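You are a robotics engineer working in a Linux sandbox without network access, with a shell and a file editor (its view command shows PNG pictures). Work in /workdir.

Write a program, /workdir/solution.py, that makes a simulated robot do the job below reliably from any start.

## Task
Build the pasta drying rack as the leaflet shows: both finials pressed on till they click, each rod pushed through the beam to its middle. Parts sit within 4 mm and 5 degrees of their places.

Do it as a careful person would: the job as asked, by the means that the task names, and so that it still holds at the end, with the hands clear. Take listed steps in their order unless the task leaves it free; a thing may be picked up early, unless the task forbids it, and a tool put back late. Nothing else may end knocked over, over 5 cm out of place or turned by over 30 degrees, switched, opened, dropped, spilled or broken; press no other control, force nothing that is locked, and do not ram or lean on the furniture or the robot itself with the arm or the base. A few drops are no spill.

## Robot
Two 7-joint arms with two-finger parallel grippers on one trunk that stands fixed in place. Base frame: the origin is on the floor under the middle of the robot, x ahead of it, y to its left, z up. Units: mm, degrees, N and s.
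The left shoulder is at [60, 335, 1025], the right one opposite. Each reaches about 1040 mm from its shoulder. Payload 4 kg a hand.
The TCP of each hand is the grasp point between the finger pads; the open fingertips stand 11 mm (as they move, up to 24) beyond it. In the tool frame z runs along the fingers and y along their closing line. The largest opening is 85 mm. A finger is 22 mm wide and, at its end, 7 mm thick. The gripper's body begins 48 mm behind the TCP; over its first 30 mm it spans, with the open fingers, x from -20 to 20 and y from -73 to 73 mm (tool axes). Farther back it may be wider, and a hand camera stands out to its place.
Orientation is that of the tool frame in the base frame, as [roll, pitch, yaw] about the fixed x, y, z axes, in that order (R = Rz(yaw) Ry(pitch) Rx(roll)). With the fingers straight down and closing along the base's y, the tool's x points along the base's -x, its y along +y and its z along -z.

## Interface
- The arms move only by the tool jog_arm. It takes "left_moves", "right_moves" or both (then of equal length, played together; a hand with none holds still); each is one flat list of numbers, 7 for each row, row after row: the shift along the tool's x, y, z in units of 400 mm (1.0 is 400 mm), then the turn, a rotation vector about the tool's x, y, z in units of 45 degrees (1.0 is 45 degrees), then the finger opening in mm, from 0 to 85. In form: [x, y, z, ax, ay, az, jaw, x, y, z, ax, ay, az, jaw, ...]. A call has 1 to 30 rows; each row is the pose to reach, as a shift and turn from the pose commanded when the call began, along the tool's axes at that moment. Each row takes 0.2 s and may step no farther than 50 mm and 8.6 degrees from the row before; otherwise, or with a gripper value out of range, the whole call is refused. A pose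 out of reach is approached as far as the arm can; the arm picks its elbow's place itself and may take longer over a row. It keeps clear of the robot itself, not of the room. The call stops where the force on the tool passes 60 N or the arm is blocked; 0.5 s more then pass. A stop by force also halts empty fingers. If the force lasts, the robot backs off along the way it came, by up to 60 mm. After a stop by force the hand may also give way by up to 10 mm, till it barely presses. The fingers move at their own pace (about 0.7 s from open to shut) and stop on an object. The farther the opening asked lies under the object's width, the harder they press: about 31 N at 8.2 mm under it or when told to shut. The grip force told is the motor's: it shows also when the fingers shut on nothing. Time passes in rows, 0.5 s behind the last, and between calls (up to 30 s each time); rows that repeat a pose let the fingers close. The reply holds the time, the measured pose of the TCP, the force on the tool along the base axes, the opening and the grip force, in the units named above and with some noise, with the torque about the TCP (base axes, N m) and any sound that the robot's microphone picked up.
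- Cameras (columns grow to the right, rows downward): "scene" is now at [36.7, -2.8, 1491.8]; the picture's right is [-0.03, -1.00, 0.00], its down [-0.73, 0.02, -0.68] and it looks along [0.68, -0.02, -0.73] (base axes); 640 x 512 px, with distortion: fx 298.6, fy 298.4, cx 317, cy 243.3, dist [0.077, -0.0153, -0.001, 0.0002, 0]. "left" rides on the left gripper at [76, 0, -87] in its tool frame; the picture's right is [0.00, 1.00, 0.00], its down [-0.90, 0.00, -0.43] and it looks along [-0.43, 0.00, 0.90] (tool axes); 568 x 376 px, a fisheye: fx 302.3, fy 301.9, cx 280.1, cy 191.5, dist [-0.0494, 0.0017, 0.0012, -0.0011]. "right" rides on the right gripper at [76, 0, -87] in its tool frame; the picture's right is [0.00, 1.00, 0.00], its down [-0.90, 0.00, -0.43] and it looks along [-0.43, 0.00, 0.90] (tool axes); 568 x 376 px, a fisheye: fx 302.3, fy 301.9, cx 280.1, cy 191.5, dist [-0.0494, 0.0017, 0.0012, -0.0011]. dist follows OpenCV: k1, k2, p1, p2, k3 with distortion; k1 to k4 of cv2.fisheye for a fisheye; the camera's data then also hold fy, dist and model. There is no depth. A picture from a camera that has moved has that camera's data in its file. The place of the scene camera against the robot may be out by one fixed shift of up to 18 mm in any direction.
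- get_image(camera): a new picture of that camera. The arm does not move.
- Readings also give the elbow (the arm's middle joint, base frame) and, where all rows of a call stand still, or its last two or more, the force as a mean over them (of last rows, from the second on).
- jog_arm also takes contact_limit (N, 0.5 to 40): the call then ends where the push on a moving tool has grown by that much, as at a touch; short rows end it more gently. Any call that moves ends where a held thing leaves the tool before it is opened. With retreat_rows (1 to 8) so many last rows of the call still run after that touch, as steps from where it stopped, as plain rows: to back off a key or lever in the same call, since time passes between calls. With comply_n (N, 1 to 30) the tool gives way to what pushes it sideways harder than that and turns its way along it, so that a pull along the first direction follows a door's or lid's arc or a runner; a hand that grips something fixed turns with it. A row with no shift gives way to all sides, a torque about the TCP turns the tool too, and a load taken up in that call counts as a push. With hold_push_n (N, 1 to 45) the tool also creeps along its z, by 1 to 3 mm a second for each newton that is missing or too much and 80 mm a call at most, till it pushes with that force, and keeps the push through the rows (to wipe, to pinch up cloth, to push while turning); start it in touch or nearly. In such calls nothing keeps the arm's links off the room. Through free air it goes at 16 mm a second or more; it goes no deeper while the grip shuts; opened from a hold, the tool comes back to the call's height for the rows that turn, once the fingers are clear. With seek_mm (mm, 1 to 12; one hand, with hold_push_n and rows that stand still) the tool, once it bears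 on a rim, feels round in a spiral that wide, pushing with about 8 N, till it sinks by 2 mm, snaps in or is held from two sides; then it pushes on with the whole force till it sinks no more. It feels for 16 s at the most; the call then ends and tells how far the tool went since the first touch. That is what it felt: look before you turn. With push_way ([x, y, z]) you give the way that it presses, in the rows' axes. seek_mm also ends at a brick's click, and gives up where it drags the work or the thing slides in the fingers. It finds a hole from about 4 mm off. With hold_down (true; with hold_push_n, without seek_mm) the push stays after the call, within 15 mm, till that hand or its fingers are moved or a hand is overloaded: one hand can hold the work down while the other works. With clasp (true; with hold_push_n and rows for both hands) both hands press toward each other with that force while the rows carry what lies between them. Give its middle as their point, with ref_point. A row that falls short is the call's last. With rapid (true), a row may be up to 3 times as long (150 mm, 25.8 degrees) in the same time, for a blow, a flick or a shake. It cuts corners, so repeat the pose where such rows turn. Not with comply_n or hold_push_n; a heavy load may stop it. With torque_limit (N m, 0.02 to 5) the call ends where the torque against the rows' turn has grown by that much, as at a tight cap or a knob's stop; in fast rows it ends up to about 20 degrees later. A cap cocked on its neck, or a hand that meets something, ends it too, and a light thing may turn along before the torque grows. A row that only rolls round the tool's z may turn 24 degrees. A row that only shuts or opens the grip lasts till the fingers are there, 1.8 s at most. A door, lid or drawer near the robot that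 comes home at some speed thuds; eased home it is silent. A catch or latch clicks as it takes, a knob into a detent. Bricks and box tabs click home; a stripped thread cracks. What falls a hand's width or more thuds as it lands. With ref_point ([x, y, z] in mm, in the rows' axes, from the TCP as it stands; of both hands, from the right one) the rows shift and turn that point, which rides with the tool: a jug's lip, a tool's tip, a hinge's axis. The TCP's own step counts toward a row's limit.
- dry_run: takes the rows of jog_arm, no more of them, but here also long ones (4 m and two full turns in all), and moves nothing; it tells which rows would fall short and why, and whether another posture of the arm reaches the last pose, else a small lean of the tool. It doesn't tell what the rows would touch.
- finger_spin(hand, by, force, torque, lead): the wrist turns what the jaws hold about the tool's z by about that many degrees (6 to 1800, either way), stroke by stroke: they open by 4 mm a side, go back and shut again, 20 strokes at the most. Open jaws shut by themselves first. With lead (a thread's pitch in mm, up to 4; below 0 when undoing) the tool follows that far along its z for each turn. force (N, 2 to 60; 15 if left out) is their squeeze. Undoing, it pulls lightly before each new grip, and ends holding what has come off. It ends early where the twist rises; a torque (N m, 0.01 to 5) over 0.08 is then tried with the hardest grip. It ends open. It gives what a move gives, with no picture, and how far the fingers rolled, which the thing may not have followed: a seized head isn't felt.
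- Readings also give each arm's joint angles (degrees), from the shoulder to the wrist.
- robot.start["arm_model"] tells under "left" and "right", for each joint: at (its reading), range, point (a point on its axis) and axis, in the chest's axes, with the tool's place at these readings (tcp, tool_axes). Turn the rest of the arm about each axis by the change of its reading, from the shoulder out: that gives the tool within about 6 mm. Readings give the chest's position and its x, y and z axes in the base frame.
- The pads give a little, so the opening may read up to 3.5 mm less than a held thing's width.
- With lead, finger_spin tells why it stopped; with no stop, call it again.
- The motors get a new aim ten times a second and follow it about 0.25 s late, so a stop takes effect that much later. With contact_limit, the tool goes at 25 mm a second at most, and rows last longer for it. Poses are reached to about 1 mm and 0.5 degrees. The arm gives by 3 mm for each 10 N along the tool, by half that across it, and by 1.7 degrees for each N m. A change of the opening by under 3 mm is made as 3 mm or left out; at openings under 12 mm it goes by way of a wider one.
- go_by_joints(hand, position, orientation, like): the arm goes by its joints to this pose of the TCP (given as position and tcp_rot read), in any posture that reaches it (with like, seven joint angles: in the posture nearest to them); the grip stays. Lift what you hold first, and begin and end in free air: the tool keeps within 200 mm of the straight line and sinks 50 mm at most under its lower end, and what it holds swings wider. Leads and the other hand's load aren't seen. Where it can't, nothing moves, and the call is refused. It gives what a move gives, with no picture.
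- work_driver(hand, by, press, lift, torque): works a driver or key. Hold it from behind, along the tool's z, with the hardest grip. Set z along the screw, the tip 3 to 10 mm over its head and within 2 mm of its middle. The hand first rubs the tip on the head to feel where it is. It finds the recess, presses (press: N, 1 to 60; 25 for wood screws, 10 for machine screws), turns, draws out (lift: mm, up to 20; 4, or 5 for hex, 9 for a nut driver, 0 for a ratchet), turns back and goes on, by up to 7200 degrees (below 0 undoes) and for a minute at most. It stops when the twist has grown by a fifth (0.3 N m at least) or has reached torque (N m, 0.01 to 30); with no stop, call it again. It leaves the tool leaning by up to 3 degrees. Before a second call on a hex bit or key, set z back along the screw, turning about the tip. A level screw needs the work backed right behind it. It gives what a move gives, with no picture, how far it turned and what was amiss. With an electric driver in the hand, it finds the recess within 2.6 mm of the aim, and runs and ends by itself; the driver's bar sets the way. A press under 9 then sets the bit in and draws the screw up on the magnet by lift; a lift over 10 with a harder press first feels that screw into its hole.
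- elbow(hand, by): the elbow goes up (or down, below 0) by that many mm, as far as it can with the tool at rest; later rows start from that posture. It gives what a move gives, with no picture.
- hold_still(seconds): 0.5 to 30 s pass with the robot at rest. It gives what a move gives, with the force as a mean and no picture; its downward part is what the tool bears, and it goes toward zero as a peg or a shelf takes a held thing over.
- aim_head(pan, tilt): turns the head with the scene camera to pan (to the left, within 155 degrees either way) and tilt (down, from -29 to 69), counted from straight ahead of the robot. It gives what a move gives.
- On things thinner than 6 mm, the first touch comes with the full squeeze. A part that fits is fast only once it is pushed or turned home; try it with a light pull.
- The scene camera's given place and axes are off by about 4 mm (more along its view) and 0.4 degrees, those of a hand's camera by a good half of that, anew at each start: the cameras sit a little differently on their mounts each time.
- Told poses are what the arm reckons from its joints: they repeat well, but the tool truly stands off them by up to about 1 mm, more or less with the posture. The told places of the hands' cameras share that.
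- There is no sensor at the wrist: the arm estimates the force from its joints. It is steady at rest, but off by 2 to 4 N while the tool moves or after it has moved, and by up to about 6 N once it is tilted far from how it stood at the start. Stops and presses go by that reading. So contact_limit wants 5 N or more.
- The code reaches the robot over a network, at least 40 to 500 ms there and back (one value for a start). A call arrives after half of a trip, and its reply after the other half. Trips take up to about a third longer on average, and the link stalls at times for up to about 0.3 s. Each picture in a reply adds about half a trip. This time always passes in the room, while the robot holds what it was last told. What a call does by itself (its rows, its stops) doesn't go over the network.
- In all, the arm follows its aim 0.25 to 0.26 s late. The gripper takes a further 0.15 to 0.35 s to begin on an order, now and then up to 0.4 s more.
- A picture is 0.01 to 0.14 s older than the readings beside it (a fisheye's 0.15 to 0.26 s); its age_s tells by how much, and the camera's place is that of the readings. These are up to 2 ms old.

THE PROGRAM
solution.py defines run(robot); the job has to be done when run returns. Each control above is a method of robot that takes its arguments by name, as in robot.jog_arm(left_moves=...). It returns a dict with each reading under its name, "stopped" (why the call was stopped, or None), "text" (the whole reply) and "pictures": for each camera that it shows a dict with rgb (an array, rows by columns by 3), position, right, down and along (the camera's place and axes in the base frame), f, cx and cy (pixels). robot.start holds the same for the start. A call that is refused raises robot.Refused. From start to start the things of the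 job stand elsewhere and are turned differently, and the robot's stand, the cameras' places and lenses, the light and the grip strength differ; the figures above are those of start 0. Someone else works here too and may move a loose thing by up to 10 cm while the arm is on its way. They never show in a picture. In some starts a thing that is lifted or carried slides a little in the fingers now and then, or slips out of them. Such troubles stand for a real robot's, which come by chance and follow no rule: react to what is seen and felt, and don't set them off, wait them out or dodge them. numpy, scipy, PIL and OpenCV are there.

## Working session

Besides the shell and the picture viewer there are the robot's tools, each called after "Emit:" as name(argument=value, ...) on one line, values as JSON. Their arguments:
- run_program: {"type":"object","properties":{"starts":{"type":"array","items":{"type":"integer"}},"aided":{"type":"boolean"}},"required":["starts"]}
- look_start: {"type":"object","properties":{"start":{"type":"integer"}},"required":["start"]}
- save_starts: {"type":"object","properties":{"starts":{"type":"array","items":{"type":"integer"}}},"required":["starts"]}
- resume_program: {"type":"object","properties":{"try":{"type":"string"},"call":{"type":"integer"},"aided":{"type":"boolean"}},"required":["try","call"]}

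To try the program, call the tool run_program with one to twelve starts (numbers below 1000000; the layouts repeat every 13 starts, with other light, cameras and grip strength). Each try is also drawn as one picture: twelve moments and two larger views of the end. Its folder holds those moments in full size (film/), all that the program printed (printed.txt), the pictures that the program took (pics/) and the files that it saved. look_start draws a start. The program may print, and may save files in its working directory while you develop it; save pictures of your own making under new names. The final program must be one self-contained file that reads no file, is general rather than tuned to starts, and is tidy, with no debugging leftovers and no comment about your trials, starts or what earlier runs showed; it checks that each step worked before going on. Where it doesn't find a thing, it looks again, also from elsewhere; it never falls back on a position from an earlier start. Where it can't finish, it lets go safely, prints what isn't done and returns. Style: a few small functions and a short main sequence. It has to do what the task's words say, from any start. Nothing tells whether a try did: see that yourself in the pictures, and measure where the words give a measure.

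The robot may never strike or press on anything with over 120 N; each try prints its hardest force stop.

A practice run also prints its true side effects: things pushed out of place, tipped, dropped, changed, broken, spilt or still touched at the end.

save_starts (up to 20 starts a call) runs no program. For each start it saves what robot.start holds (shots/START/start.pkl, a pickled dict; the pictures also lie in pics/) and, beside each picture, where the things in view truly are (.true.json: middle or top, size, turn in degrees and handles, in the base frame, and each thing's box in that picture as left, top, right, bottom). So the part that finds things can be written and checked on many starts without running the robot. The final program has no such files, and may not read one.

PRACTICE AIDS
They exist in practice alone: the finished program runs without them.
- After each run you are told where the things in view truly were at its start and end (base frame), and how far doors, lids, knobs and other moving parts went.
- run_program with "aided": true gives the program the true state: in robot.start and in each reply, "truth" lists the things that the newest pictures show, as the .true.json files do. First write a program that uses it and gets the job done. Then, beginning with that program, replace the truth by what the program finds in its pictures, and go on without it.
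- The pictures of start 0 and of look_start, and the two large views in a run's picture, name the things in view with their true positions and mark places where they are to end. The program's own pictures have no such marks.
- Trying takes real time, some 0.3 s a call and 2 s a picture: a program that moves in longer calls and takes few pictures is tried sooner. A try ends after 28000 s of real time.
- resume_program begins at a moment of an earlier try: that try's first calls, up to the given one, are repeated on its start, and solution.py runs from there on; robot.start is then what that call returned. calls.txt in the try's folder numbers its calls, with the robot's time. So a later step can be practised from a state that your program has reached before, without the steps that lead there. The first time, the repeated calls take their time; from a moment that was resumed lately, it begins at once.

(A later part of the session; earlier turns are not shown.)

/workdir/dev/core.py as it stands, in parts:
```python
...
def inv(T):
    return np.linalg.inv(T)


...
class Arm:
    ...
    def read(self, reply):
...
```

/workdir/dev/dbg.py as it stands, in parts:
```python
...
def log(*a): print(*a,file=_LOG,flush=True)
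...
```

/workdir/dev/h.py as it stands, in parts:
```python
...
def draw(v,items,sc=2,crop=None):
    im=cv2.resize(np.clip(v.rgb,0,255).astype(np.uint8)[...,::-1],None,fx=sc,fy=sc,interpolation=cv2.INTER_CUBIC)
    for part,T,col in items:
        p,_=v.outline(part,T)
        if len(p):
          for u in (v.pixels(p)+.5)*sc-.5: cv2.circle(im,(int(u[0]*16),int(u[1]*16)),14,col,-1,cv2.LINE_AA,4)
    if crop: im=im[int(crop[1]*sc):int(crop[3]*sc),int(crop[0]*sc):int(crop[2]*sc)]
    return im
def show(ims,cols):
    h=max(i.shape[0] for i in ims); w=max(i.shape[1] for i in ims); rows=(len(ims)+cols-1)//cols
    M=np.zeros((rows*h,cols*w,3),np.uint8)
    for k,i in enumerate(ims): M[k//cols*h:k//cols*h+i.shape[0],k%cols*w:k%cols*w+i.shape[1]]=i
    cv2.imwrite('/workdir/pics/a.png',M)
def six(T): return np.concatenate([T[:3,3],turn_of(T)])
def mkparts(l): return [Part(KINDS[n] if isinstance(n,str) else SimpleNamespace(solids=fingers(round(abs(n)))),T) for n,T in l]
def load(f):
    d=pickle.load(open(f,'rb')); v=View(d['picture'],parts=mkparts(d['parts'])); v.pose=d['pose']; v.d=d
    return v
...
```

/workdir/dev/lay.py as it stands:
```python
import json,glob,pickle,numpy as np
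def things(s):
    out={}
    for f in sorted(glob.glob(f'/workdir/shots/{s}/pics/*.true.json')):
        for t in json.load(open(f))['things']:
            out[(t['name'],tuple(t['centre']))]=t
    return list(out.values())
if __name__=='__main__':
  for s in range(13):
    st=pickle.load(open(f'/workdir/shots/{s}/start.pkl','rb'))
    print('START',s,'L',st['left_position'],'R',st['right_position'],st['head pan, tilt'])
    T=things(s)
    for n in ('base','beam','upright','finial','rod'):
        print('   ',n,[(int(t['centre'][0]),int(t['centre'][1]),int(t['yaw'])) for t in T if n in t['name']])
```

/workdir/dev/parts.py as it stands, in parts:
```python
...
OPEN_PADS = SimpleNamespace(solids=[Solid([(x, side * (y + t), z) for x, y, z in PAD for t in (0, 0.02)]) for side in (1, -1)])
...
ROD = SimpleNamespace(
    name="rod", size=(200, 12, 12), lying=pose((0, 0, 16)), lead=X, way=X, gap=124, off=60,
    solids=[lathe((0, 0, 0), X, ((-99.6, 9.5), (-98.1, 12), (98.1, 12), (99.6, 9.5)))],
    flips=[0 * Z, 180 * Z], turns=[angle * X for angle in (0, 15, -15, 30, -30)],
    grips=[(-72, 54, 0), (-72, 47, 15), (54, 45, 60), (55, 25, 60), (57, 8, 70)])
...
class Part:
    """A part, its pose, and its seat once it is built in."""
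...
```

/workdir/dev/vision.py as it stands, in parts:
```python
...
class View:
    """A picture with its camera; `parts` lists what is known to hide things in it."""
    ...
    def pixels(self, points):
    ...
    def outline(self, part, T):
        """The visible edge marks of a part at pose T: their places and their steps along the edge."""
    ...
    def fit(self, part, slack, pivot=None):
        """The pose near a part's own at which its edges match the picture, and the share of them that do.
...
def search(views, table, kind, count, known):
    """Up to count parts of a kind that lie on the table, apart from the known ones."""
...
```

View /workdir/pics/a.png

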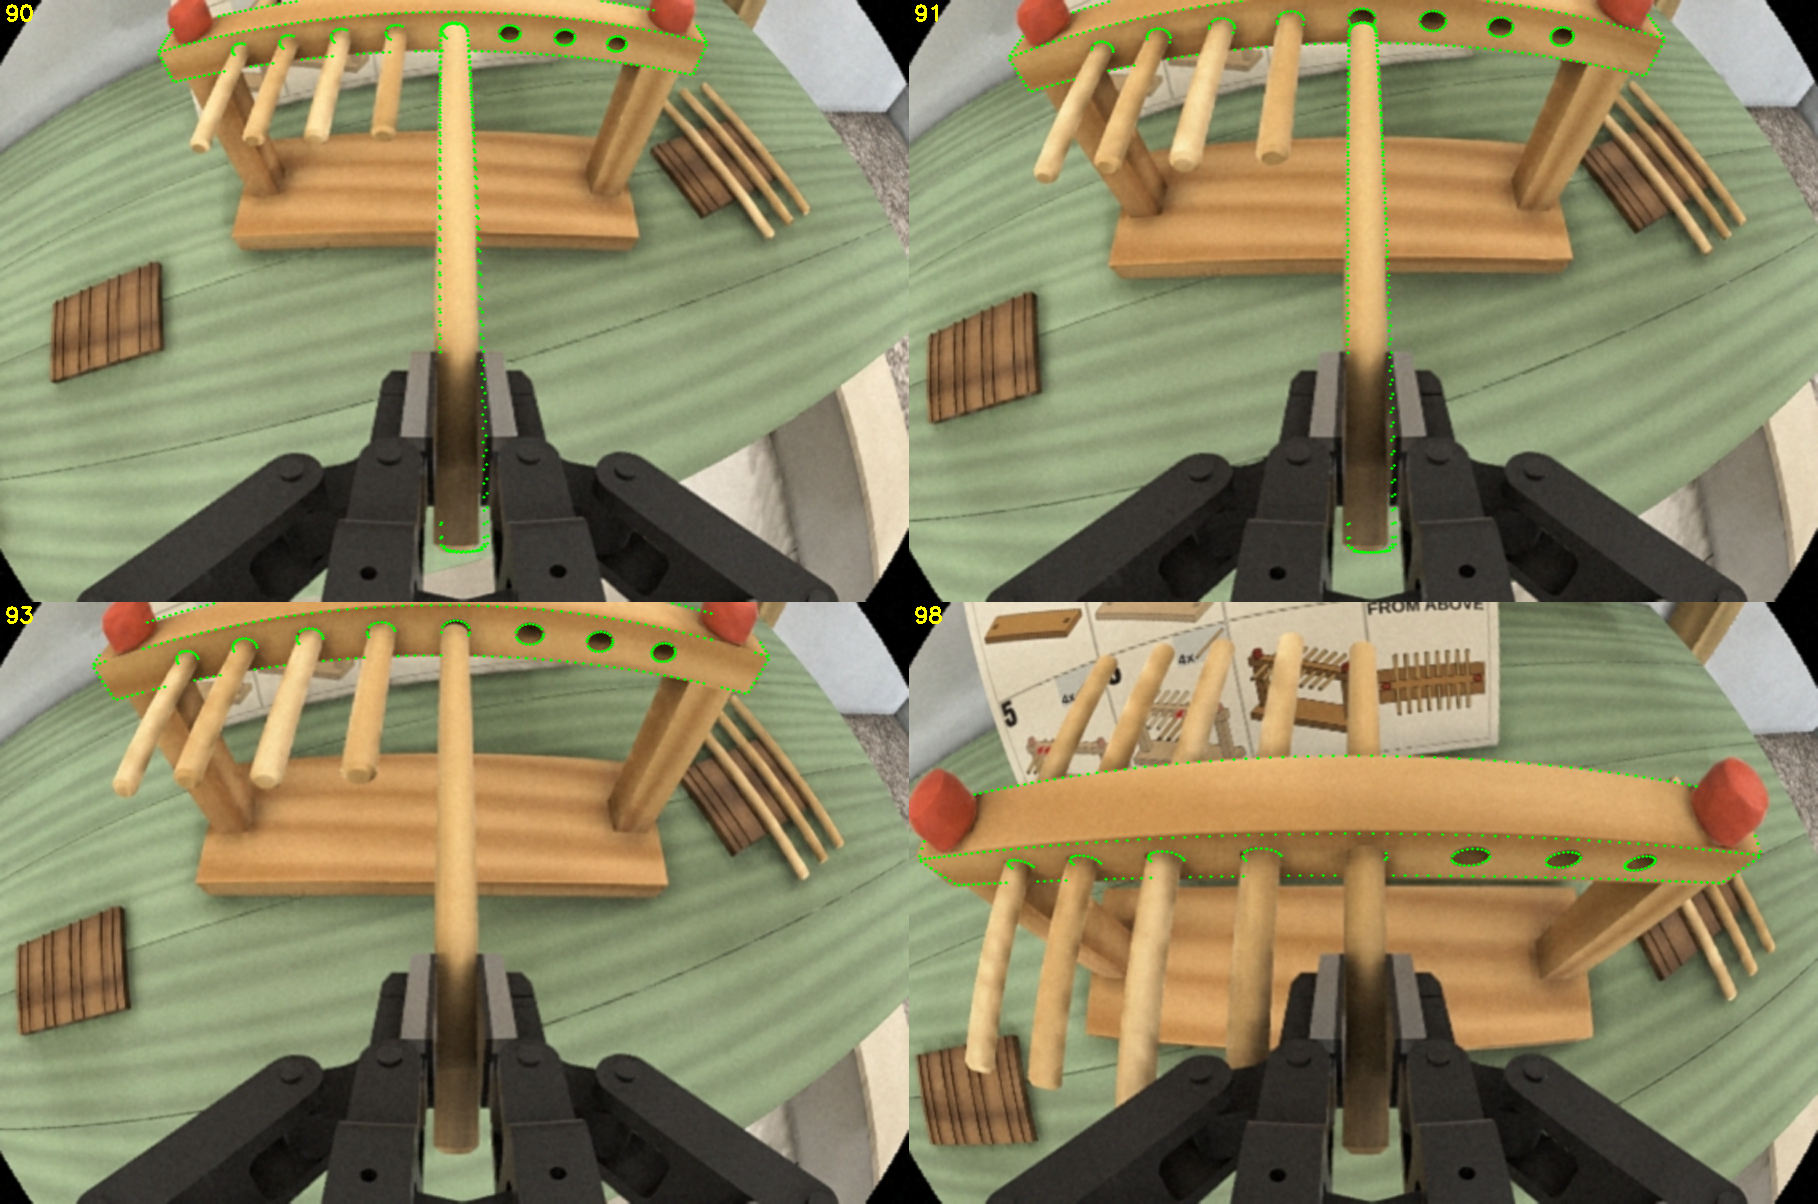

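```bash
cd /workdir/dev; cat > t19.py <<'E'
from h import *
ims=[]
for run,n in (('024_start4',3),('024_start4',2),('024_start1',2),('024_start12',2)):
    v=load(f'/workdir/runs/{run}/v{n:03d}.pkl'); f=v.d['fits'][0]; p=Part(OPEN_PADS,f['before'])
    pts,_=v.outline(p,f['after']); u=v.pixels(pts)
    for side in (0,1):
        m=u[(u[:,0]>284)==side].mean(0)
        ims.append(draw(v,[(p,f['after'],(0,255,0))],4,(m[0]-50,m[1]-60,m[0]+50,m[1]+60)))
show(ims,4)
E
python t19.py
```

```text
(no output)
```

View /workdir/pics/a.png

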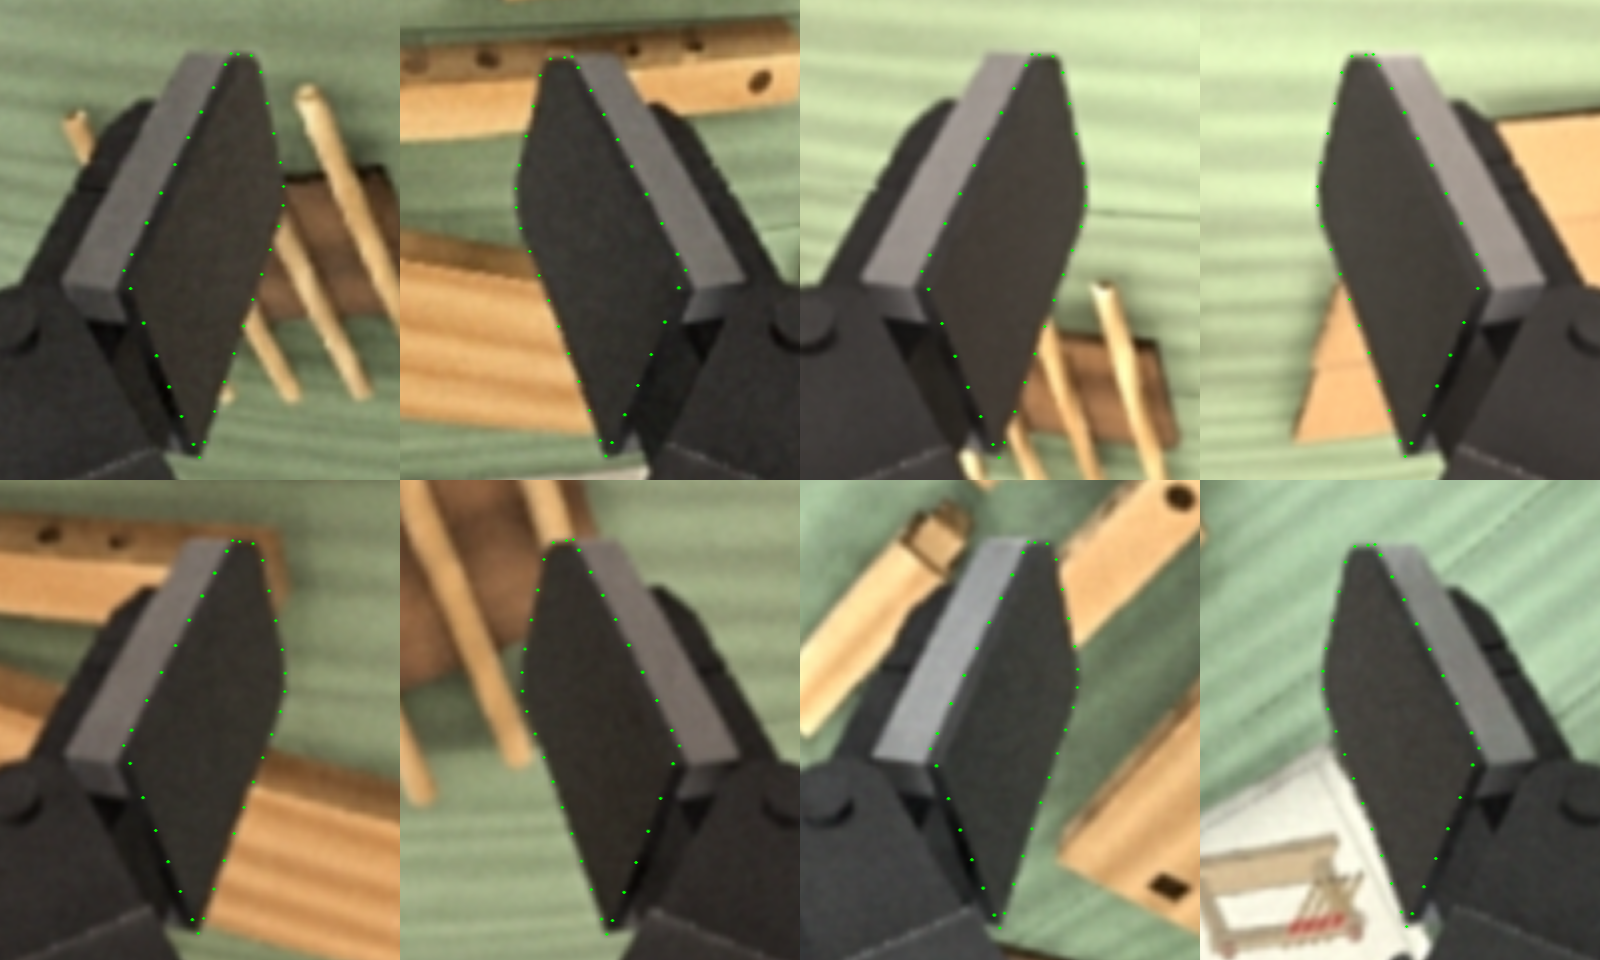

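```bash
cd /workdir/dev; cat > t20.py <<'E'
from h import *
import re
for run in ('024_start4','024_start12'):
    lines=open(f'/workdir/runs/{run}/log.txt').read().split('\n')
    side=None; step=None; seen=set()
    for l in lines:
        if l.startswith('STEP'): step=l.split()[1]
        m=re.match(r' +[\d.]+ ([lr]) (move|gbj)',l)
        if m: side=m.group(1); wid=float(re.search(r' w([\d.]+)/',l).group(1))
        m=re.match(r' +fit v(\d+) rod',l)
        if m and side and wid<13 and wid>10 and m.group(1) not in seen:
            seen.add(m.group(1)); v=load(f'/workdir/runs/{run}/v{int(m.group(1)):03d}.pkl')
            f=[f for f in v.d['fits'] if f['name']=='rod'][0]
            if f['slack'][0]!=1: continue
            v.parts=mkparts(f['parts']); p=Part(ROD,f['before']); P=f['pivot']
            T,sh=v.fit(p,(1,1.5,1,0.5,0.5,0.5),P)
            H=inv(P)@T; ax=H[:3,0]; g=H[:3,3]-ax*(H[:3,3]@ax)
            tip=H[:3,3]+100*ax
            print(run[4:],step,side,m.group(1),'sh %.2f/%.2f'%(f['share'],sh),'y at grip %.2f tip %.2f'%(g[1],tip[1]),'along %.1f below %.1f pitch %.1f'%(H[:3,3]@ax,np.linalg.norm(g[[0,2]]),np.degrees(np.arctan2(ax[2],ax[0]))))
E
python t20.py
```

```text
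start4 5 l 42 sh 0.95/0.95 y at grip 0.65 tip 0.81 along 72.0 below 13.4 pitch 46.9
start4 5 l 43 sh 0.94/0.94 y at grip 0.45 tip 0.78 along 71.9 below 13.4 pitch 46.9
start4 5 l 45 sh 0.89/0.89 y at grip 0.64 tip 0.68 along 71.8 below 13.6 pitch 47.0
start4 5 l 47 sh 0.79/0.79 y at grip 0.36 tip 0.64 along 72.2 below 13.9 pitch 47.0
start4 5 l 48 sh 0.94/0.94 y at grip 0.34 tip 0.68 along 72.5 below 13.6 pitch 49.2
start4 5 l 50 sh 0.93/0.93 y at grip 0.19 tip 0.38 along 72.5 below 13.6 pitch 49.1
start4 5 l 52 sh 0.95/0.95 y at grip 0.35 tip 0.42 along 72.6 below 13.6 pitch 49.1
start4 5 l 54 sh 0.94/0.95 y at grip 0.24 tip 0.41 along 72.4 below 13.5 pitch 49.1
start4 5 l 56 sh 0.95/0.95 y at grip 0.33 tip 0.25 along 72.3 below 13.5 pitch 49.1
start4 6 l 66 sh 0.95/0.97 y at grip 0.62 tip 0.04 along 71.9 below 14.0 pitch 54.3
start4 6 l 67 sh 0.95/0.95 y at grip 0.71 tip 0.31 along 71.8 below 14.0 pitch 54.4
start4 6 l 69 sh 0.93/0.89 y at grip 0.27 tip -0.37 along 72.0 below 13.9 pitch 54.3
start4 7 l 75 sh 0.94/0.98 y at grip 0.60 tip 0.02 along 72.3 below 13.6 pitch 54.0
start4 7 l 76 sh 0.95/0.94 y at grip 0.65 tip 0.01 along 72.1 below 13.5 pitch 53.9
start4 7 l 78 sh 0.94/0.92 y at grip 0.29 tip 0.06 along 72.1 below 13.2 pitch 53.7
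start4 8 l 84 sh 0.92/0.93 y at grip 0.33 tip 0.13 along 71.4 below 13.5 pitch 54.0
start4 8 l 85 sh 0.94/0.93 y at grip 0.51 tip 0.06 along 71.5 below 13.4 pitch 54.0
start4 9 r 90 sh 0.57/0.95 y at grip -2.69 tip -2.70 along 71.6 below 13.2 pitch 46.9
start4 9 r 91 sh 0.63/0.92 y at grip -2.46 tip -2.47 along 71.6 below 13.3 pitch 46.8
start4 9 r 92 sh 0.89/0.97 y at grip -2.31 tip -2.39 along 70.3 below 16.8 pitch 45.5
start4 9 r 94 sh 0.93/0.95 y at grip -2.48 tip -2.60 along 70.8 below 16.7 pitch 45.3
start4 10 r 104 sh 0.51/0.84 y at grip -2.54 tip -2.54 along 71.3 below 13.8 pitch 54.1
start4 10 r 105 sh 0.76/0.90 y at grip -2.06 tip -2.64 along 70.9 below 20.2 pitch 54.3
start4 11 r 115 sh 0.63/0.96 y at grip -2.53 tip -2.26 along 71.4 below 12.9 pitch 53.7
start4 11 r 116 sh 0.66/0.82 y at grip -2.04 tip -1.76 along 72.6 below 13.2 pitch 53.8
start4 11 r 117 sh 0.94/0.99 y at grip -2.44 tip -2.22 along 71.2 below 15.6 pitch 52.8
start4 11 r 119 sh 0.95/0.97 y at grip -2.64 tip -2.68 along 71.2 below 15.4 pitch 52.7
start4 12 r 126 sh 0.55/0.95 y at grip -2.84 tip -2.54 along 71.5 below 13.3 pitch 53.9
start4 12 r 130 sh 0.60/0.96 y at grip -2.63 tip -2.92 along 71.4 below 13.4 pitch 53.9
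start4 12 r 131 sh 0.83/0.98 y at grip -2.14 tip -2.80 along 70.5 below 20.4 pitch 51.3
start12 5 l 28 sh 0.75/0.74 y at grip -0.54 tip -0.50 along -55.7 below 13.7 pitch 25.1
start12 5 l 29 sh 0.81/0.81 y at grip -0.62 tip -0.52 along -55.7 below 14.0 pitch 25.1
start12 5 l 31 sh 0.82/0.81 y at grip -0.62 tip -0.52 along -55.9 below 14.2 pitch 25.1
start12 6 l 38 sh 0.84/0.82 y at grip -0.37 tip -0.33 along -56.5 below 13.7 pitch 25.1
start12 6 l 39 sh 0.89/0.89 y at grip -0.40 tip -0.31 along -56.9 below 13.9 pitch 25.1
start12 6 l 41 sh 0.72/0.86 y at grip -0.62 tip -0.55 along -57.0 below 14.1 pitch 25.1
start12 6 l 43 sh 0.84/0.84 y at grip -0.48 tip -0.35 along -58.1 below 15.8 pitch 25.2
start12 6 l 45 sh 0.90/0.90 y at grip -0.49 tip -0.34 along -58.3 below 15.8 pitch 25.2
start12 6 l 47 sh 0.88/0.88 y at grip -0.53 tip -0.39 along -58.5 below 15.8 pitch 25.3
start12 6 l 49 sh 0.84/0.87 y at grip -0.79 tip -0.66 along -58.3 below 15.8 pitch 25.2
start12 7 l 61 sh 0.79/0.80 y at grip -0.19 tip -0.09 along -55.4 below 13.6 pitch 25.0
start12 7 l 62 sh 0.67/0.69 y at grip -0.40 tip -0.26 along -55.8 below 13.8 pitch 25.1
start12 7 l 64 sh 0.86/0.86 y at grip -0.61 tip -0.38 along -56.9 below 14.8 pitch 25.8
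start12 7 l 66 sh 0.84/0.86 y at grip -0.40 tip -0.22 along -57.1 below 14.8 pitch 25.8
start12 8 l 77 sh 0.79/0.83 y at grip -0.47 tip -0.41 along -55.7 below 13.6 pitch 25.0
start12 8 l 78 sh 0.85/0.85 y at grip -0.43 tip -0.28 along -55.9 below 13.8 pitch 25.1
start12 8 l 80 sh 0.79/0.80 y at grip -0.61 tip -0.52 along -55.9 below 14.0 pitch 25.1
start12 9 l 91 sh 0.82/0.81 y at grip -0.46 tip -0.45 along -55.6 below 13.7 pitch 25.0
start12 9 l 92 sh 0.82/0.82 y at grip -0.56 tip -0.46 along -55.5 below 13.9 pitch 25.1
start12 10 l 100 sh 0.96/0.95 y at grip -0.38 tip 0.36 along 71.7 below 13.5 pitch 47.1
start12 10 l 101 sh 0.94/0.97 y at grip -0.64 tip -0.05 along 71.5 below 13.5 pitch 47.0
start12 11 l 106 sh 0.91/0.94 y at grip -0.57 tip -0.04 along 71.9 below 13.6 pitch 54.2
start12 11 l 107 sh 0.90/0.95 y at grip -0.83 tip -0.24 along 72.1 below 13.6 pitch 54.1
```

```bash
cd /workdir/dev; cat > t21.py <<'E'
from h import *
for run in sorted(glob.glob('/workdir/runs/024_start*')):
  print(run)
  for n in range(2,300):
    f=f'{run}/v{n:03d}.pkl'
    if not os.path.exists(f): continue
    v=load(f)
    if n<4: tool=v.d['fits'][0]['before']; side='lr'[n-2]
    else:
        hs=v.d['parts'][:2]; k=int(np.argmin([np.linalg.norm(T[:3,3]-v.d['picture']['position']) for _,T in hs])); side='lr'[k]
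        if abs(hs[k][0])<84: continue
        tool=hs[k][1]
    raw=View(v.d['picture']); 
    T,sh=raw.fit(Part(OPEN_PADS,tool),(3,3,3,.1,.1,.1),tool)
    print(n,side,'cam in tool',(inv(tool)@raw.pose)[:3,3],'pads',(inv(tool)@T)[:3,3],'%.2f'%sh,'tool y.z %.2f'%tool[2,1])
E
python t21.py
```

```text
/workdir/runs/024_start1
2 l cam in tool [ 75.85   0.08 -86.73] pads [ 0.72 -0.89  3.84] 0.87 tool y.z -0.00
3 r cam in tool [ 75.9   -1.22 -86.7 ] pads [-0.73 -2.03  1.06] 0.82 tool y.z 0.00
4 l cam in tool [ 75.65   0.42 -86.73] pads [ 0.53 -0.54  3.84] 0.90 tool y.z -0.00
5 r cam in tool [ 75.97  -1.33 -86.61] pads [-0.66 -2.13  1.1 ] 0.90 tool y.z -0.00
6 r cam in tool [ 74.96  -1.15 -86.93] pads [-1.57 -1.97  0.99] 0.90 tool y.z 0.00
19 r cam in tool [ 76.16  -1.02 -87.29] pads [-0.34 -1.89  0.34] 0.90 tool y.z -0.00
20 r cam in tool [ 76.14  -0.92 -87.28] pads [-0.35 -1.81  0.43] 0.90 tool y.z -0.00
21 r cam in tool [ 76.07  -1.04 -87.24] pads [-0.46 -1.93  0.43] 0.90 tool y.z -0.00
32 r cam in tool [ 76.19  -1.24 -86.64] pads [-0.37 -1.93  1.01] 0.90 tool y.z -0.00
33 r cam in tool [ 74.86  -0.9  -87.07] pads [-1.6  -1.83  0.69] 0.90 tool y.z 0.00
36 l cam in tool [ 75.75   0.44 -86.77] pads [ 0.31 -0.48  4.45] 0.92 tool y.z 0.00
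37 r cam in tool [ 75.87  -1.13 -86.59] pads [-0.6  -1.91  1.09] 0.90 tool y.z 0.00
38 r cam in tool [ 75.1   -0.97 -86.9 ] pads [-1.47 -1.71  0.8 ] 0.87 tool y.z 0.00
/workdir/runs/024_start12
2 l cam in tool [ 76.4   0.1 -86.8] pads [-2.59  2.01  4.78] 0.91 tool y.z 0.00
3 r cam in tool [ 74.5  -1.2 -86.7] pads [ 1.44 -2.06 -0.58] 0.88 tool y.z 0.00
4 l cam in tool [ 76.08   0.57 -86.63] pads [-2.89  2.69  5.09] 0.87 tool y.z -0.00
5 l cam in tool [ 75.79   0.27 -86.73] pads [-3.1   2.32  5.07] 0.89 tool y.z 0.00
6 l cam in tool [ 75.93   0.56 -86.93] pads [-2.97  2.58  4.87] 0.92 tool y.z -0.00
16 r cam in tool [ 76.27  -1.59 -87.16] pads [ 3.2  -2.34 -1.06] 0.95 tool y.z 0.00
17 r cam in tool [ 76.27  -1.59 -87.16] pads [ 3.21 -2.34 -1.06] 0.95 tool y.z 0.00
18 r cam in tool [ 76.34  -1.59 -87.09] pads [ 3.28 -2.33 -1.  ] 0.92 tool y.z 0.00
111 l cam in tool [ 75.97   0.56 -86.74] pads [-3.01  2.56  4.92] 0.90 tool y.z -0.00
112 l cam in tool [ 75.86   0.52 -86.73] pads [-3.07  2.55  4.97] 0.92 tool y.z 0.00
113 l cam in tool [ 75.95   0.28 -86.57] pads [-2.93  2.35  5.25] 0.88 tool y.z -0.00
114 l cam in tool [ 75.93   0.45 -86.77] pads [-2.98  2.51  5.02] 0.87 tool y.z -0.00
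115 l cam in tool [ 75.95   0.27 -86.77] pads [-2.94  2.42  4.97] 0.92 tool y.z 0.00
116 l cam in tool [ 75.94   0.4  -86.3 ] pads [-3.    2.57  5.41] 0.89 tool y.z -0.00
/workdir/runs/024_start4
2 l cam in tool [ 75.9  -0.3 -86.9] pads [ 0.22  0.46 -0.3 ] 0.90 tool y.z 0.00
3 r cam in tool [ 74.8   1.  -86.9] pads [-0.83  3.29  0.19] 0.87 tool y.z 0.00
4 l cam in tool [ 75.59  -0.32 -86.73] pads [-0.11  0.32 -0.13] 0.90 tool y.z 0.00
5 r cam in tool [ 74.59   1.1  -86.45] pads [-0.99  3.41  0.62] 0.98 tool y.z -0.00
6 r cam in tool [ 75.54   1.   -86.7 ] pads [-0.04  3.29  0.39] 0.92 tool y.z 0.00
12 l cam in tool [ 75.17  -0.27 -86.5 ] pads [-0.55  0.57  0.15] 0.92 tool y.z 0.00
15 l cam in tool [ 75.8   -0.48 -86.7 ] pads [0.1  0.15 0.  ] 0.88 tool y.z 0.00
18 l cam in tool [ 75.57  -0.46 -86.68] pads [-0.14  0.35 -0.  ] 0.94 tool y.z 0.00
19 l cam in tool [ 75.95  -0.3  -86.83] pads [ 0.25  0.49 -0.1 ] 0.92 tool y.z 0.00
22 l cam in tool [ 75.48  -0.16 -86.4 ] pads [-0.29  0.59  0.22] 0.90 tool y.z 0.00
23 r cam in tool [ 74.82   0.82 -86.72] pads [-1.12  3.11  1.1 ] 0.94 tool y.z -0.00
24 r cam in tool [ 75.26   1.59 -86.6 ] pads [-0.66  3.96  1.28] 0.97 tool y.z -0.00
30 l cam in tool [ 75.35  -0.05 -86.7 ] pads [-0.29  0.82 -0.02] 0.91 tool y.z -0.00
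31 l cam in tool [ 75.32  -0.18 -86.68] pads [-0.32  0.67  0.02] 0.94 tool y.z -0.00
32 l cam in tool [ 75.35  -0.05 -86.7 ] pads [-0.29  0.82 -0.01] 0.89 tool y.z -0.00
127 l cam in tool [ 75.48  -0.27 -87.16] pads [-0.19  0.63 -0.55] 0.92 tool y.z 0.00
141 r cam in tool [ 75.33   1.15 -86.56] pads [-0.16  3.49  0.29] 0.95 tool y.z 0.00
142 l cam in tool [ 75.74  -0.13 -86.8 ] pads [ 0.03  0.61 -0.2 ] 0.92 tool y.z -0.00
143 l cam in tool [ 75.29   0.31 -86.71] pads [-0.34  0.89 -0.04] 0.92 tool y.z 0.00
144 l cam in tool [ 75.92   0.25 -86.91] pads [0.13 0.84 0.07] 0.95 tool y.z 0.00
145 l cam in tool [ 75.96  -0.6  -86.73] pads [0.07 0.22 0.14] 0.90 tool y.z -0.00
146 r cam in tool [ 74.66   0.98 -86.27] pads [-0.91  3.24  0.57] 0.95 tool y.z 0.00
147 r cam in tool [ 75.72   1.49 -87.03] pads [ 0.17  3.81 -0.15] 0.92 tool y.z 0.00
148 l cam in tool [ 76.07  -0.67 -86.87] pads [0.23 0.19 0.08] 0.95 tool y.z -0.00
149 r cam in tool [ 75.09   1.38 -86.41] pads [-0.41  3.7   0.53] 0.95 tool y.z 0.00
150 r cam in tool [ 77.03  -0.42 -86.28] pads [1.61 1.76 0.77] 0.92 tool y.z -0.00
151 r cam in tool [ 77.17  -0.31 -86.47] pads [1.8  1.95 0.57] 0.95 tool y.z 0.00
152 l cam in tool [ 75.64  -0.37 -86.87] pads [-0.3   0.4  -0.02] 0.98 tool y.z -0.00
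154 l cam in tool [ 75.71  -0.6  -86.51] pads [-0.08  0.2   0.08] 0.98 tool y.z 0.00
155 r cam in tool [ 74.89   1.11 -86.81] pads [-0.62  3.56  0.11] 0.95 tool y.z 0.00
156 r cam in tool [ 75.67   1.1  -86.87] pads [0.21 3.49 0.06] 0.90 tool y.z -0.00
157 l cam in tool [ 75.61  -0.38 -86.71] pads [-0.03  0.56  0.06] 0.95 tool y.z -0.00
161 r cam in tool [ 75.36   1.04 -86.37] pads [-0.21  3.37  0.45] 0.95 tool y.z 0.00
172 r cam in tool [ 75.29   1.05 -86.29] pads [-0.19  3.44  0.61] 0.95 tool y.z -0.00
181 r cam in tool [ 75.04   1.09 -86.63] pads [-0.6   3.52  0.44] 0.98 tool y.z 0.00
182 l cam in tool [ 75.69  -0.24 -86.91] pads [-0.09  0.56 -0.06] 0.92 tool y.z -0.00
189 l cam in tool [ 76.09  -0.49 -86.54] pads [0.02 0.49 0.62] 0.92 tool y.z -0.00
193 r cam in tool [ 75.19   1.34 -86.48] pads [-0.46  3.8   0.58] 0.99 tool y.z 0.00
198 r cam in tool [ 75.11   0.79 -86.66] pads [-0.41  3.24  0.21] 0.95 tool y.z -0.00
204 r cam in tool [ 75.28   0.96 -86.4 ] pads [-0.37  3.36  0.62] 0.98 tool y.z 0.00
205 r cam in tool [ 75.31   0.78 -86.41] pads [-0.33  3.15  0.66] 0.98 tool y.z 0.00
206 r cam in tool [ 75.27   1.32 -86.64] pads [-0.42  3.63  0.38] 0.99 tool y.z 0.00
207 l cam in tool [ 75.71  -0.43 -86.67] pads [0.06 0.48 0.07] 0.95 tool y.z -0.00
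214 r cam in tool [ 75.33   0.87 -86.77] pads [-0.26  3.38  0.34] 0.98 tool y.z -0.00
218 r cam in tool [ 75.36   1.05 -86.31] pads [-0.14  3.5   0.54] 0.95 tool y.z -0.00
/workdir/runs/024_start7
2 l cam in tool [ 75.9    0.27 -87.  ] pads [ 2.59 -0.32 -2.05] 0.87 tool y.z 0.00
3 r cam in tool [ 75.5   -1.23 -86.9 ] pads [ 0.72 -1.72  2.47] 0.88 tool y.z 0.00
4 l cam in tool [ 75.85   0.25 -86.7 ] pads [ 2.48 -0.47 -1.79] 0.91 tool y.z 0.00
5 r cam in tool [ 75.63  -1.25 -86.8 ] pads [ 0.87 -1.87  2.47] 0.85 tool y.z -0.00
6 r cam in tool [ 75.54  -0.8  -86.91] pads [ 0.85 -1.54  2.38] 0.87 tool y.z 0.00
18 r cam in tool [ 76.54  -0.88 -86.67] pads [ 1.89 -1.59  2.46] 0.90 tool y.z 0.00
19 r cam in tool [ 76.54  -0.97 -86.78] pads [ 1.87 -1.69  2.33] 0.90 tool y.z 0.00
20 r cam in tool [ 76.47  -1.02 -86.74] pads [ 1.8  -1.73  2.45] 0.90 tool y.z 0.00
27 l cam in tool [ 75.9    0.18 -86.67] pads [ 2.56 -0.43 -1.69] 0.89 tool y.z -0.00
31 l cam in tool [ 75.93   0.35 -86.88] pads [ 2.56 -0.37 -1.98] 0.86 tool y.z -0.00
32 r cam in tool [ 75.53  -0.94 -86.7 ] pads [ 0.43 -1.62  3.37] 0.89 tool y.z -0.00
33 r cam in tool [ 75.53  -1.24 -86.66] pads [ 0.41 -1.84  3.43] 0.90 tool y.z -0.00
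```

```bash
cd /workdir/dev; cat > t22.py <<'E'
from h import *
import re
def rigid(run):
    C=[]
    for n in (2,3):
        v=load(f'{run}/v{n:03d}.pkl'); f=v.d['fits'][0]; C.append(inv(f['after'])@View(v.d['picture']).pose)
    return C
def reload(run,n,C):
    v=load(f'{run}/v{n:03d}.pkl'); hs=v.d['parts'][:2]; k=int(np.argmin([np.linalg.norm(T[:3,3]-v.d['picture']['position']) for _,T in hs]))
    v.tool=hs[k][1]; v.side='lr'[k]; v.old=v.pose; v.pose=v.tool@C[k]; v.wid=abs(hs[k][0])
    return v
if __name__=='__main__':
  for run in ('/workdir/runs/024_start4','/workdir/runs/024_start12'):
    C=rigid(run); last=None
    for n in range(4,140):
        if not os.path.exists(f'{run}/v{n:03d}.pkl'): continue
        v=reload(run,n,C)
        fs=[f for f in v.d['fits'] if f['name']=='rod' and f['slack'][0]==1]
        if not fs: continue
        f=fs[0]; v.parts=mkparts(f['parts']); p=Part(ROD,f['before']); P=f['pivot']
        out=''
        for sl in ((1,.4,1,0.3,0.5,0.3),(7,.5,7,.5,8,.5)):
            T,sh=v.fit(p,sl,P); H=inv(P)@T; ax=H[:3,0]; g=H[:3,3]-ax*(H[:3,3]@ax); tip=H[:3,3]+100*ax
            out+=' | %.2f y %5.2f %5.2f al %.1f bel %.1f p %.1f'%(sh,g[1],tip[1],H[:3,3]@ax,np.linalg.norm(g[[0,2]]),np.degrees(np.arctan2(ax[2],ax[0])))
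        print(run[-2:],v.side,n,six(inv(v.old)@v.pose).round(1),out)
E
python t22.py
```

```text
t4 l 42 [-1.  -0.1  0.1 -0.1  0.1  0. ]  | 0.93 y -0.01  0.25 al 72.0 bel 13.5 p 47.0 | 0.92 y -0.02  0.27 al 72.0 bel 13.5 p 46.9
t4 l 43 [-0.8 -0.3 -0.1 -0.   0.1 -0. ]  | 0.94 y  0.05  0.27 al 72.0 bel 13.4 p 46.9 | 0.92 y  0.03  0.28 al 71.9 bel 13.6 p 46.8
t4 l 45 [-1.1 -0.6 -0.1 -0.1  0.2  0.1]  | 0.85 y  0.04  0.24 al 71.9 bel 13.6 p 47.0 | 0.92 y  0.01  0.16 al 72.5 bel 13.0 p 49.4
t4 l 47 [-0.7 -0.1 -0.6 -0.   0.1 -0. ]  | 0.79 y  0.07  0.18 al 71.9 bel 13.8 p 47.0 | 0.94 y  0.02  0.21 al 72.5 bel 13.2 p 49.3
t4 l 48 [-0.7 -0.1 -0.1 -0.1  0.1 -0.1]  | 0.92 y -0.01  0.19 al 72.4 bel 13.6 p 49.2 | 0.91 y -0.03  0.19 al 72.5 bel 13.3 p 49.3
t4 l 50 [-0.6 -0.3 -0.2 -0.1  0.1 -0.1]  | 0.93 y -0.01  0.11 al 72.4 bel 13.6 p 49.1 | 0.92 y -0.03  0.11 al 72.4 bel 13.6 p 49.1
t4 l 52 [-0.7 -0.2 -0.2 -0.1  0.1 -0. ]  | 0.93 y -0.02  0.07 al 72.4 bel 13.5 p 49.1 | 0.93 y -0.04  0.08 al 72.5 bel 13.2 p 49.3
t4 l 54 [-0.6 -0.4 -0.1 -0.1  0.1 -0. ]  | 0.94 y  0.01  0.14 al 72.4 bel 13.6 p 49.1 | 0.94 y -0.01  0.15 al 72.5 bel 13.3 p 49.2
t4 l 56 [-0.7 -0.4 -0.2 -0.1  0.1 -0. ]  | 0.94 y -0.01 -0.03 al 72.4 bel 13.4 p 49.0 | 0.94 y -0.02 -0.01 al 72.5 bel 13.1 p 49.2
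t4 l 66 [-1.1 -0.3 -0.  -0.1  0.2 -0. ]  | 0.94 y -0.05 -0.48 al 72.0 bel 14.0 p 54.3 | 0.93 y -0.02 -0.51 al 72.0 bel 14.7 p 54.1
t4 l 67 [-1.2 -0.4 -0.1 -0.1  0.2 -0. ]  | 0.90 y  0.10 -0.46 al 72.0 bel 14.0 p 54.3 | 0.91 y  0.03 -0.41 al 72.0 bel 14.8 p 54.1
t4 l 69 [-0.7 -0.1 -0.1  0.   0.2 -0. ]  | 0.92 y  0.18 -0.52 al 72.0 bel 13.8 p 54.2 | 0.88 y  0.12 -0.52 al 72.1 bel 13.2 p 54.4
t4 l 75 [-1.1  0.  -0.  -0.   0.2  0. ]  | 0.94 y -0.04 -0.31 al 72.3 bel 13.6 p 54.0 | 0.94 y -0.03 -0.34 al 72.3 bel 13.9 p 53.9
t4 l 76 [-1.1 -0.3 -0.2 -0.   0.2  0. ]  | 0.93 y  0.10 -0.41 al 72.3 bel 13.4 p 53.9 | 0.92 y  0.05 -0.40 al 72.2 bel 14.1 p 53.6
t4 l 78 [-0.5 -0.5 -0.3 -0.1  0.1 -0. ]  | 0.93 y  0.15 -0.30 al 72.3 bel 13.2 p 53.6 | 0.91 y  0.09 -0.25 al 72.2 bel 13.7 p 53.4
t4 l 84 [-0.8 -0.3 -0.  -0.   0.2 -0. ]  | 0.91 y -0.08 -0.21 al 71.6 bel 13.5 p 54.0 | 0.90 y -0.07 -0.22 al 71.5 bel 13.9 p 53.8
t4 l 85 [-0.9 -0.4 -0.3 -0.1  0.2  0. ]  | 0.90 y  0.07 -0.26 al 71.6 bel 13.3 p 53.9 | 0.92 y  0.04 -0.25 al 71.5 bel 13.8 p 53.7
t4 r 90 [ 2.3  1.2  0.2 -0.2  0.2  0. ]  | 0.82 y -0.04  0.28 al 71.0 bel 13.6 p 47.2 | 0.96 y -0.08  0.30 al 70.1 bel 14.1 p 46.9
t4 r 91 [ 2.2  1.5  0.2 -0.1  0.1 -0. ]  | 0.92 y -0.05  0.09 al 70.7 bel 13.5 p 47.1 | 0.96 y -0.09  0.19 al 70.0 bel 14.1 p 46.9
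t4 r 92 [ 1.9  1.2  0.3 -0.1  0.2  0. ]  | 0.96 y -0.26  0.17 al 69.4 bel 16.9 p 45.7 | 0.97 y -0.22  0.23 al 69.8 bel 15.0 p 46.5
t4 r 94 [ 2.1  1.7  0.1 -0.1  0.2 -0. ]  | 0.87 y -0.60  0.20 al 69.3 bel 16.9 p 45.6 | 0.94 y -0.36  0.19 al 69.8 bel 14.8 p 46.4
t4 r 104 [ 2.1  1.1 -0.8  0.   0.2 -0. ]  | 0.69 y -0.06  0.09 al 71.7 bel 13.8 p 54.2 | 0.94 y -0.07  0.23 al 70.4 bel 13.6 p 56.7
t4 r 105 [ 1.9  1.2 -0.6  0.   0.2  0. ]  | 0.88 y -0.26 -0.03 al 69.8 bel 20.1 p 54.4 | 0.94 y -0.14  0.17 al 70.2 bel 14.6 p 56.2
t4 r 115 [ 2.1  1.1  0.3 -0.1  0.2 -0. ]  | 0.82 y -0.06  0.40 al 71.3 bel 13.4 p 54.0 | 0.93 y -0.09  0.41 al 70.3 bel 13.0 p 53.9
t4 r 116 [ 1.7  1.1 -0.1 -0.1  0.1 -0. ]  | 0.95 y -0.10  0.29 al 72.3 bel 13.6 p 54.0 | 0.94 y -0.13  0.39 al 70.3 bel 13.1 p 53.9
t4 r 117 [ 2.   1.1 -0.2 -0.1  0.2 -0. ]  | 0.88 y -0.51  0.49 al 70.1 bel 15.7 p 53.0 | 0.94 y -0.49  0.53 al 70.2 bel 13.9 p 53.6
t4 r 119 [ 2.2  1.3  0.1 -0.1  0.2 -0. ]  | 0.65 y -1.34  0.50 al 70.1 bel 15.8 p 52.9 | 0.80 y -0.91  0.55 al 70.4 bel 9.9 p 54.9
t4 r 126 [ 2.4  1.1 -0.1 -0.1  0.1 -0. ]  | 0.81 y -0.08  0.36 al 71.3 bel 13.7 p 54.2 | 0.93 y -0.09  0.37 al 70.2 bel 13.4 p 54.2
t4 r 130 [ 2.3  1.1  0.  -0.1  0.2  0. ]  | 0.82 y -0.03 -0.04 al 71.0 bel 13.7 p 54.2 | 0.94 y -0.05 -0.03 al 70.2 bel 13.7 p 54.1
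t4 r 131 [ 2.   1.4  0.1 -0.1  0.2 -0. ]  | 0.93 y -0.24 -0.14 al 69.2 bel 20.5 p 51.5 | 0.95 y -0.18 -0.01 al 70.0 bel 15.4 p 53.5
12 l 28 [ 0.6 -1.  -0.3  0.2 -0.   0. ]  | 0.80 y  0.01  0.06 al -54.7 bel 13.6 p 25.0 | 0.78 y  0.01  0.11 al -53.8 bel 14.4 p 26.8
12 l 29 [ 0.6 -0.9 -0.5  0.2  0.   0. ]  | 0.78 y -0.06  0.01 al -55.9 bel 13.8 p 25.1 | 0.84 y  0.00  0.12 al -53.9 bel 15.3 p 26.1
12 l 31 [ 0.6 -1.  -0.5  0.3  0.   0. ]  | 0.68 y -0.06 -0.01 al -55.4 bel 14.0 p 25.0 | 0.78 y  0.01  0.13 al -53.7 bel 15.2 p 26.6
12 l 38 [ 0.3 -0.9 -0.4  0.2  0.   0. ]  | 0.82 y  0.00  0.04 al -55.3 bel 13.6 p 25.0 | 0.81 y  0.00  0.04 al -55.1 bel 14.5 p 25.6
12 l 39 [ 0.3 -1.2 -0.5  0.2  0.  -0. ]  | 0.82 y -0.08 -0.01 al -56.9 bel 13.9 p 25.1 | 0.84 y -0.03  0.06 al -56.9 bel 15.2 p 24.8
12 l 41 [ 0.5 -1.2 -0.6  0.2  0.   0. ]  | 0.83 y -0.11 -0.02 al -56.9 bel 14.0 p 25.1 | 0.85 y -0.07  0.02 al -57.0 bel 14.9 p 24.6
12 l 43 [ 0.4 -0.9 -0.6  0.2  0.  -0. ]  | 0.85 y -0.08  0.02 al -57.0 bel 15.6 p 25.2 | 0.84 y -0.06  0.04 al -56.9 bel 15.3 p 24.7
12 l 45 [ 0.4 -1.1 -0.6  0.2  0.  -0. ]  | 0.90 y -0.08  0.04 al -57.0 bel 15.6 p 25.2 | 0.91 y -0.05  0.06 al -57.0 bel 15.2 p 24.5
12 l 47 [ 0.3 -1.3 -0.5  0.2  0.1 -0. ]  | 0.86 y -0.05  0.08 al -57.0 bel 15.7 p 25.2 | 0.82 y -0.04  0.09 al -56.9 bel 15.4 p 25.0
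12 l 49 [ 0.8 -0.8 -0.5  0.3 -0.   0. ]  | 0.87 y -0.06  0.08 al -57.1 bel 15.7 p 25.2 | 0.85 y -0.05  0.08 al -57.0 bel 15.6 p 24.5
12 l 61 [ 0.1 -1.  -0.4  0.2  0.   0. ]  | 0.84 y  0.00  0.10 al -55.7 bel 13.6 p 25.0 | 0.80 y  0.01  0.13 al -55.8 bel 14.0 p 25.1
12 l 62 [ 0.3 -1.  -0.3  0.2  0.   0. ]  | 0.81 y -0.06  0.07 al -55.8 bel 13.7 p 25.0 | 0.84 y -0.05  0.10 al -55.6 bel 14.2 p 25.9
12 l 64 [ 0.6 -1.  -0.6  0.2 -0.  -0.1]  | 0.87 y -0.05  0.13 al -55.7 bel 14.6 p 25.7 | 0.88 y -0.03  0.16 al -55.4 bel 14.9 p 26.2
12 l 66 [ 0.3 -1.  -0.6  0.2  0.  -0. ]  | 0.85 y -0.07  0.12 al -55.7 bel 14.6 p 25.7 | 0.87 y -0.06  0.14 al -55.4 bel 14.1 p 26.4
12 l 77 [ 0.4 -0.8 -0.4  0.3  0.   0. ]  | 0.84 y  0.00  0.06 al -54.7 bel 13.5 p 25.0 | 0.86 y  0.01  0.10 al -54.2 bel 14.7 p 26.0
12 l 78 [ 0.3 -0.8 -0.4  0.2  0.  -0. ]  | 0.83 y -0.12 -0.05 al -54.9 bel 13.6 p 25.0 | 0.86 y -0.06  0.08 al -54.1 bel 14.9 p 26.2
12 l 80 [ 0.5 -0.9 -0.7  0.2  0.  -0. ]  | 0.79 y -0.09 -0.00 al -55.1 bel 13.8 p 25.0 | 0.80 y -0.06  0.05 al -54.3 bel 14.8 p 25.6
12 l 91 [ 0.4 -1.1 -0.5  0.2  0.1  0.1]  | 0.83 y  0.02  0.07 al -54.4 bel 13.6 p 25.0 | 0.80 y  0.05  0.16 al -53.6 bel 14.9 p 26.4
12 l 92 [ 0.5 -0.9 -0.2  0.2  0.   0. ]  | 0.76 y -0.04  0.06 al -55.8 bel 13.8 p 25.1 | 0.81 y -0.01  0.13 al -53.7 bel 14.9 p 26.3
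12 l 100 [ 0.3 -1.1 -0.5  0.2 -0.  -0.1]  | 0.96 y -0.05  0.46 al 72.7 bel 13.2 p 46.7 | 0.96 y -0.07  0.49 al 72.8 bel 13.2 p 46.7
12 l 101 [ 0.6 -1.2 -0.4  0.2 -0.  -0. ]  | 0.95 y -0.14  0.44 al 72.7 bel 13.1 p 46.7 | 0.94 y -0.13  0.43 al 72.8 bel 13.1 p 46.7
12 l 106 [ 0.6 -1.3 -0.5  0.2 -0.  -0. ]  | 0.93 y -0.06  0.31 al 73.1 bel 13.2 p 53.8 | 0.90 y -0.10  0.34 al 73.3 bel 11.9 p 54.3
12 l 107 [ 0.8 -1.2 -0.7  0.2 -0.  -0.1]  | 0.91 y -0.14  0.33 al 73.1 bel 13.1 p 53.8 | 0.93 y -0.14  0.35 al 73.2 bel 11.9 p 54.1
```

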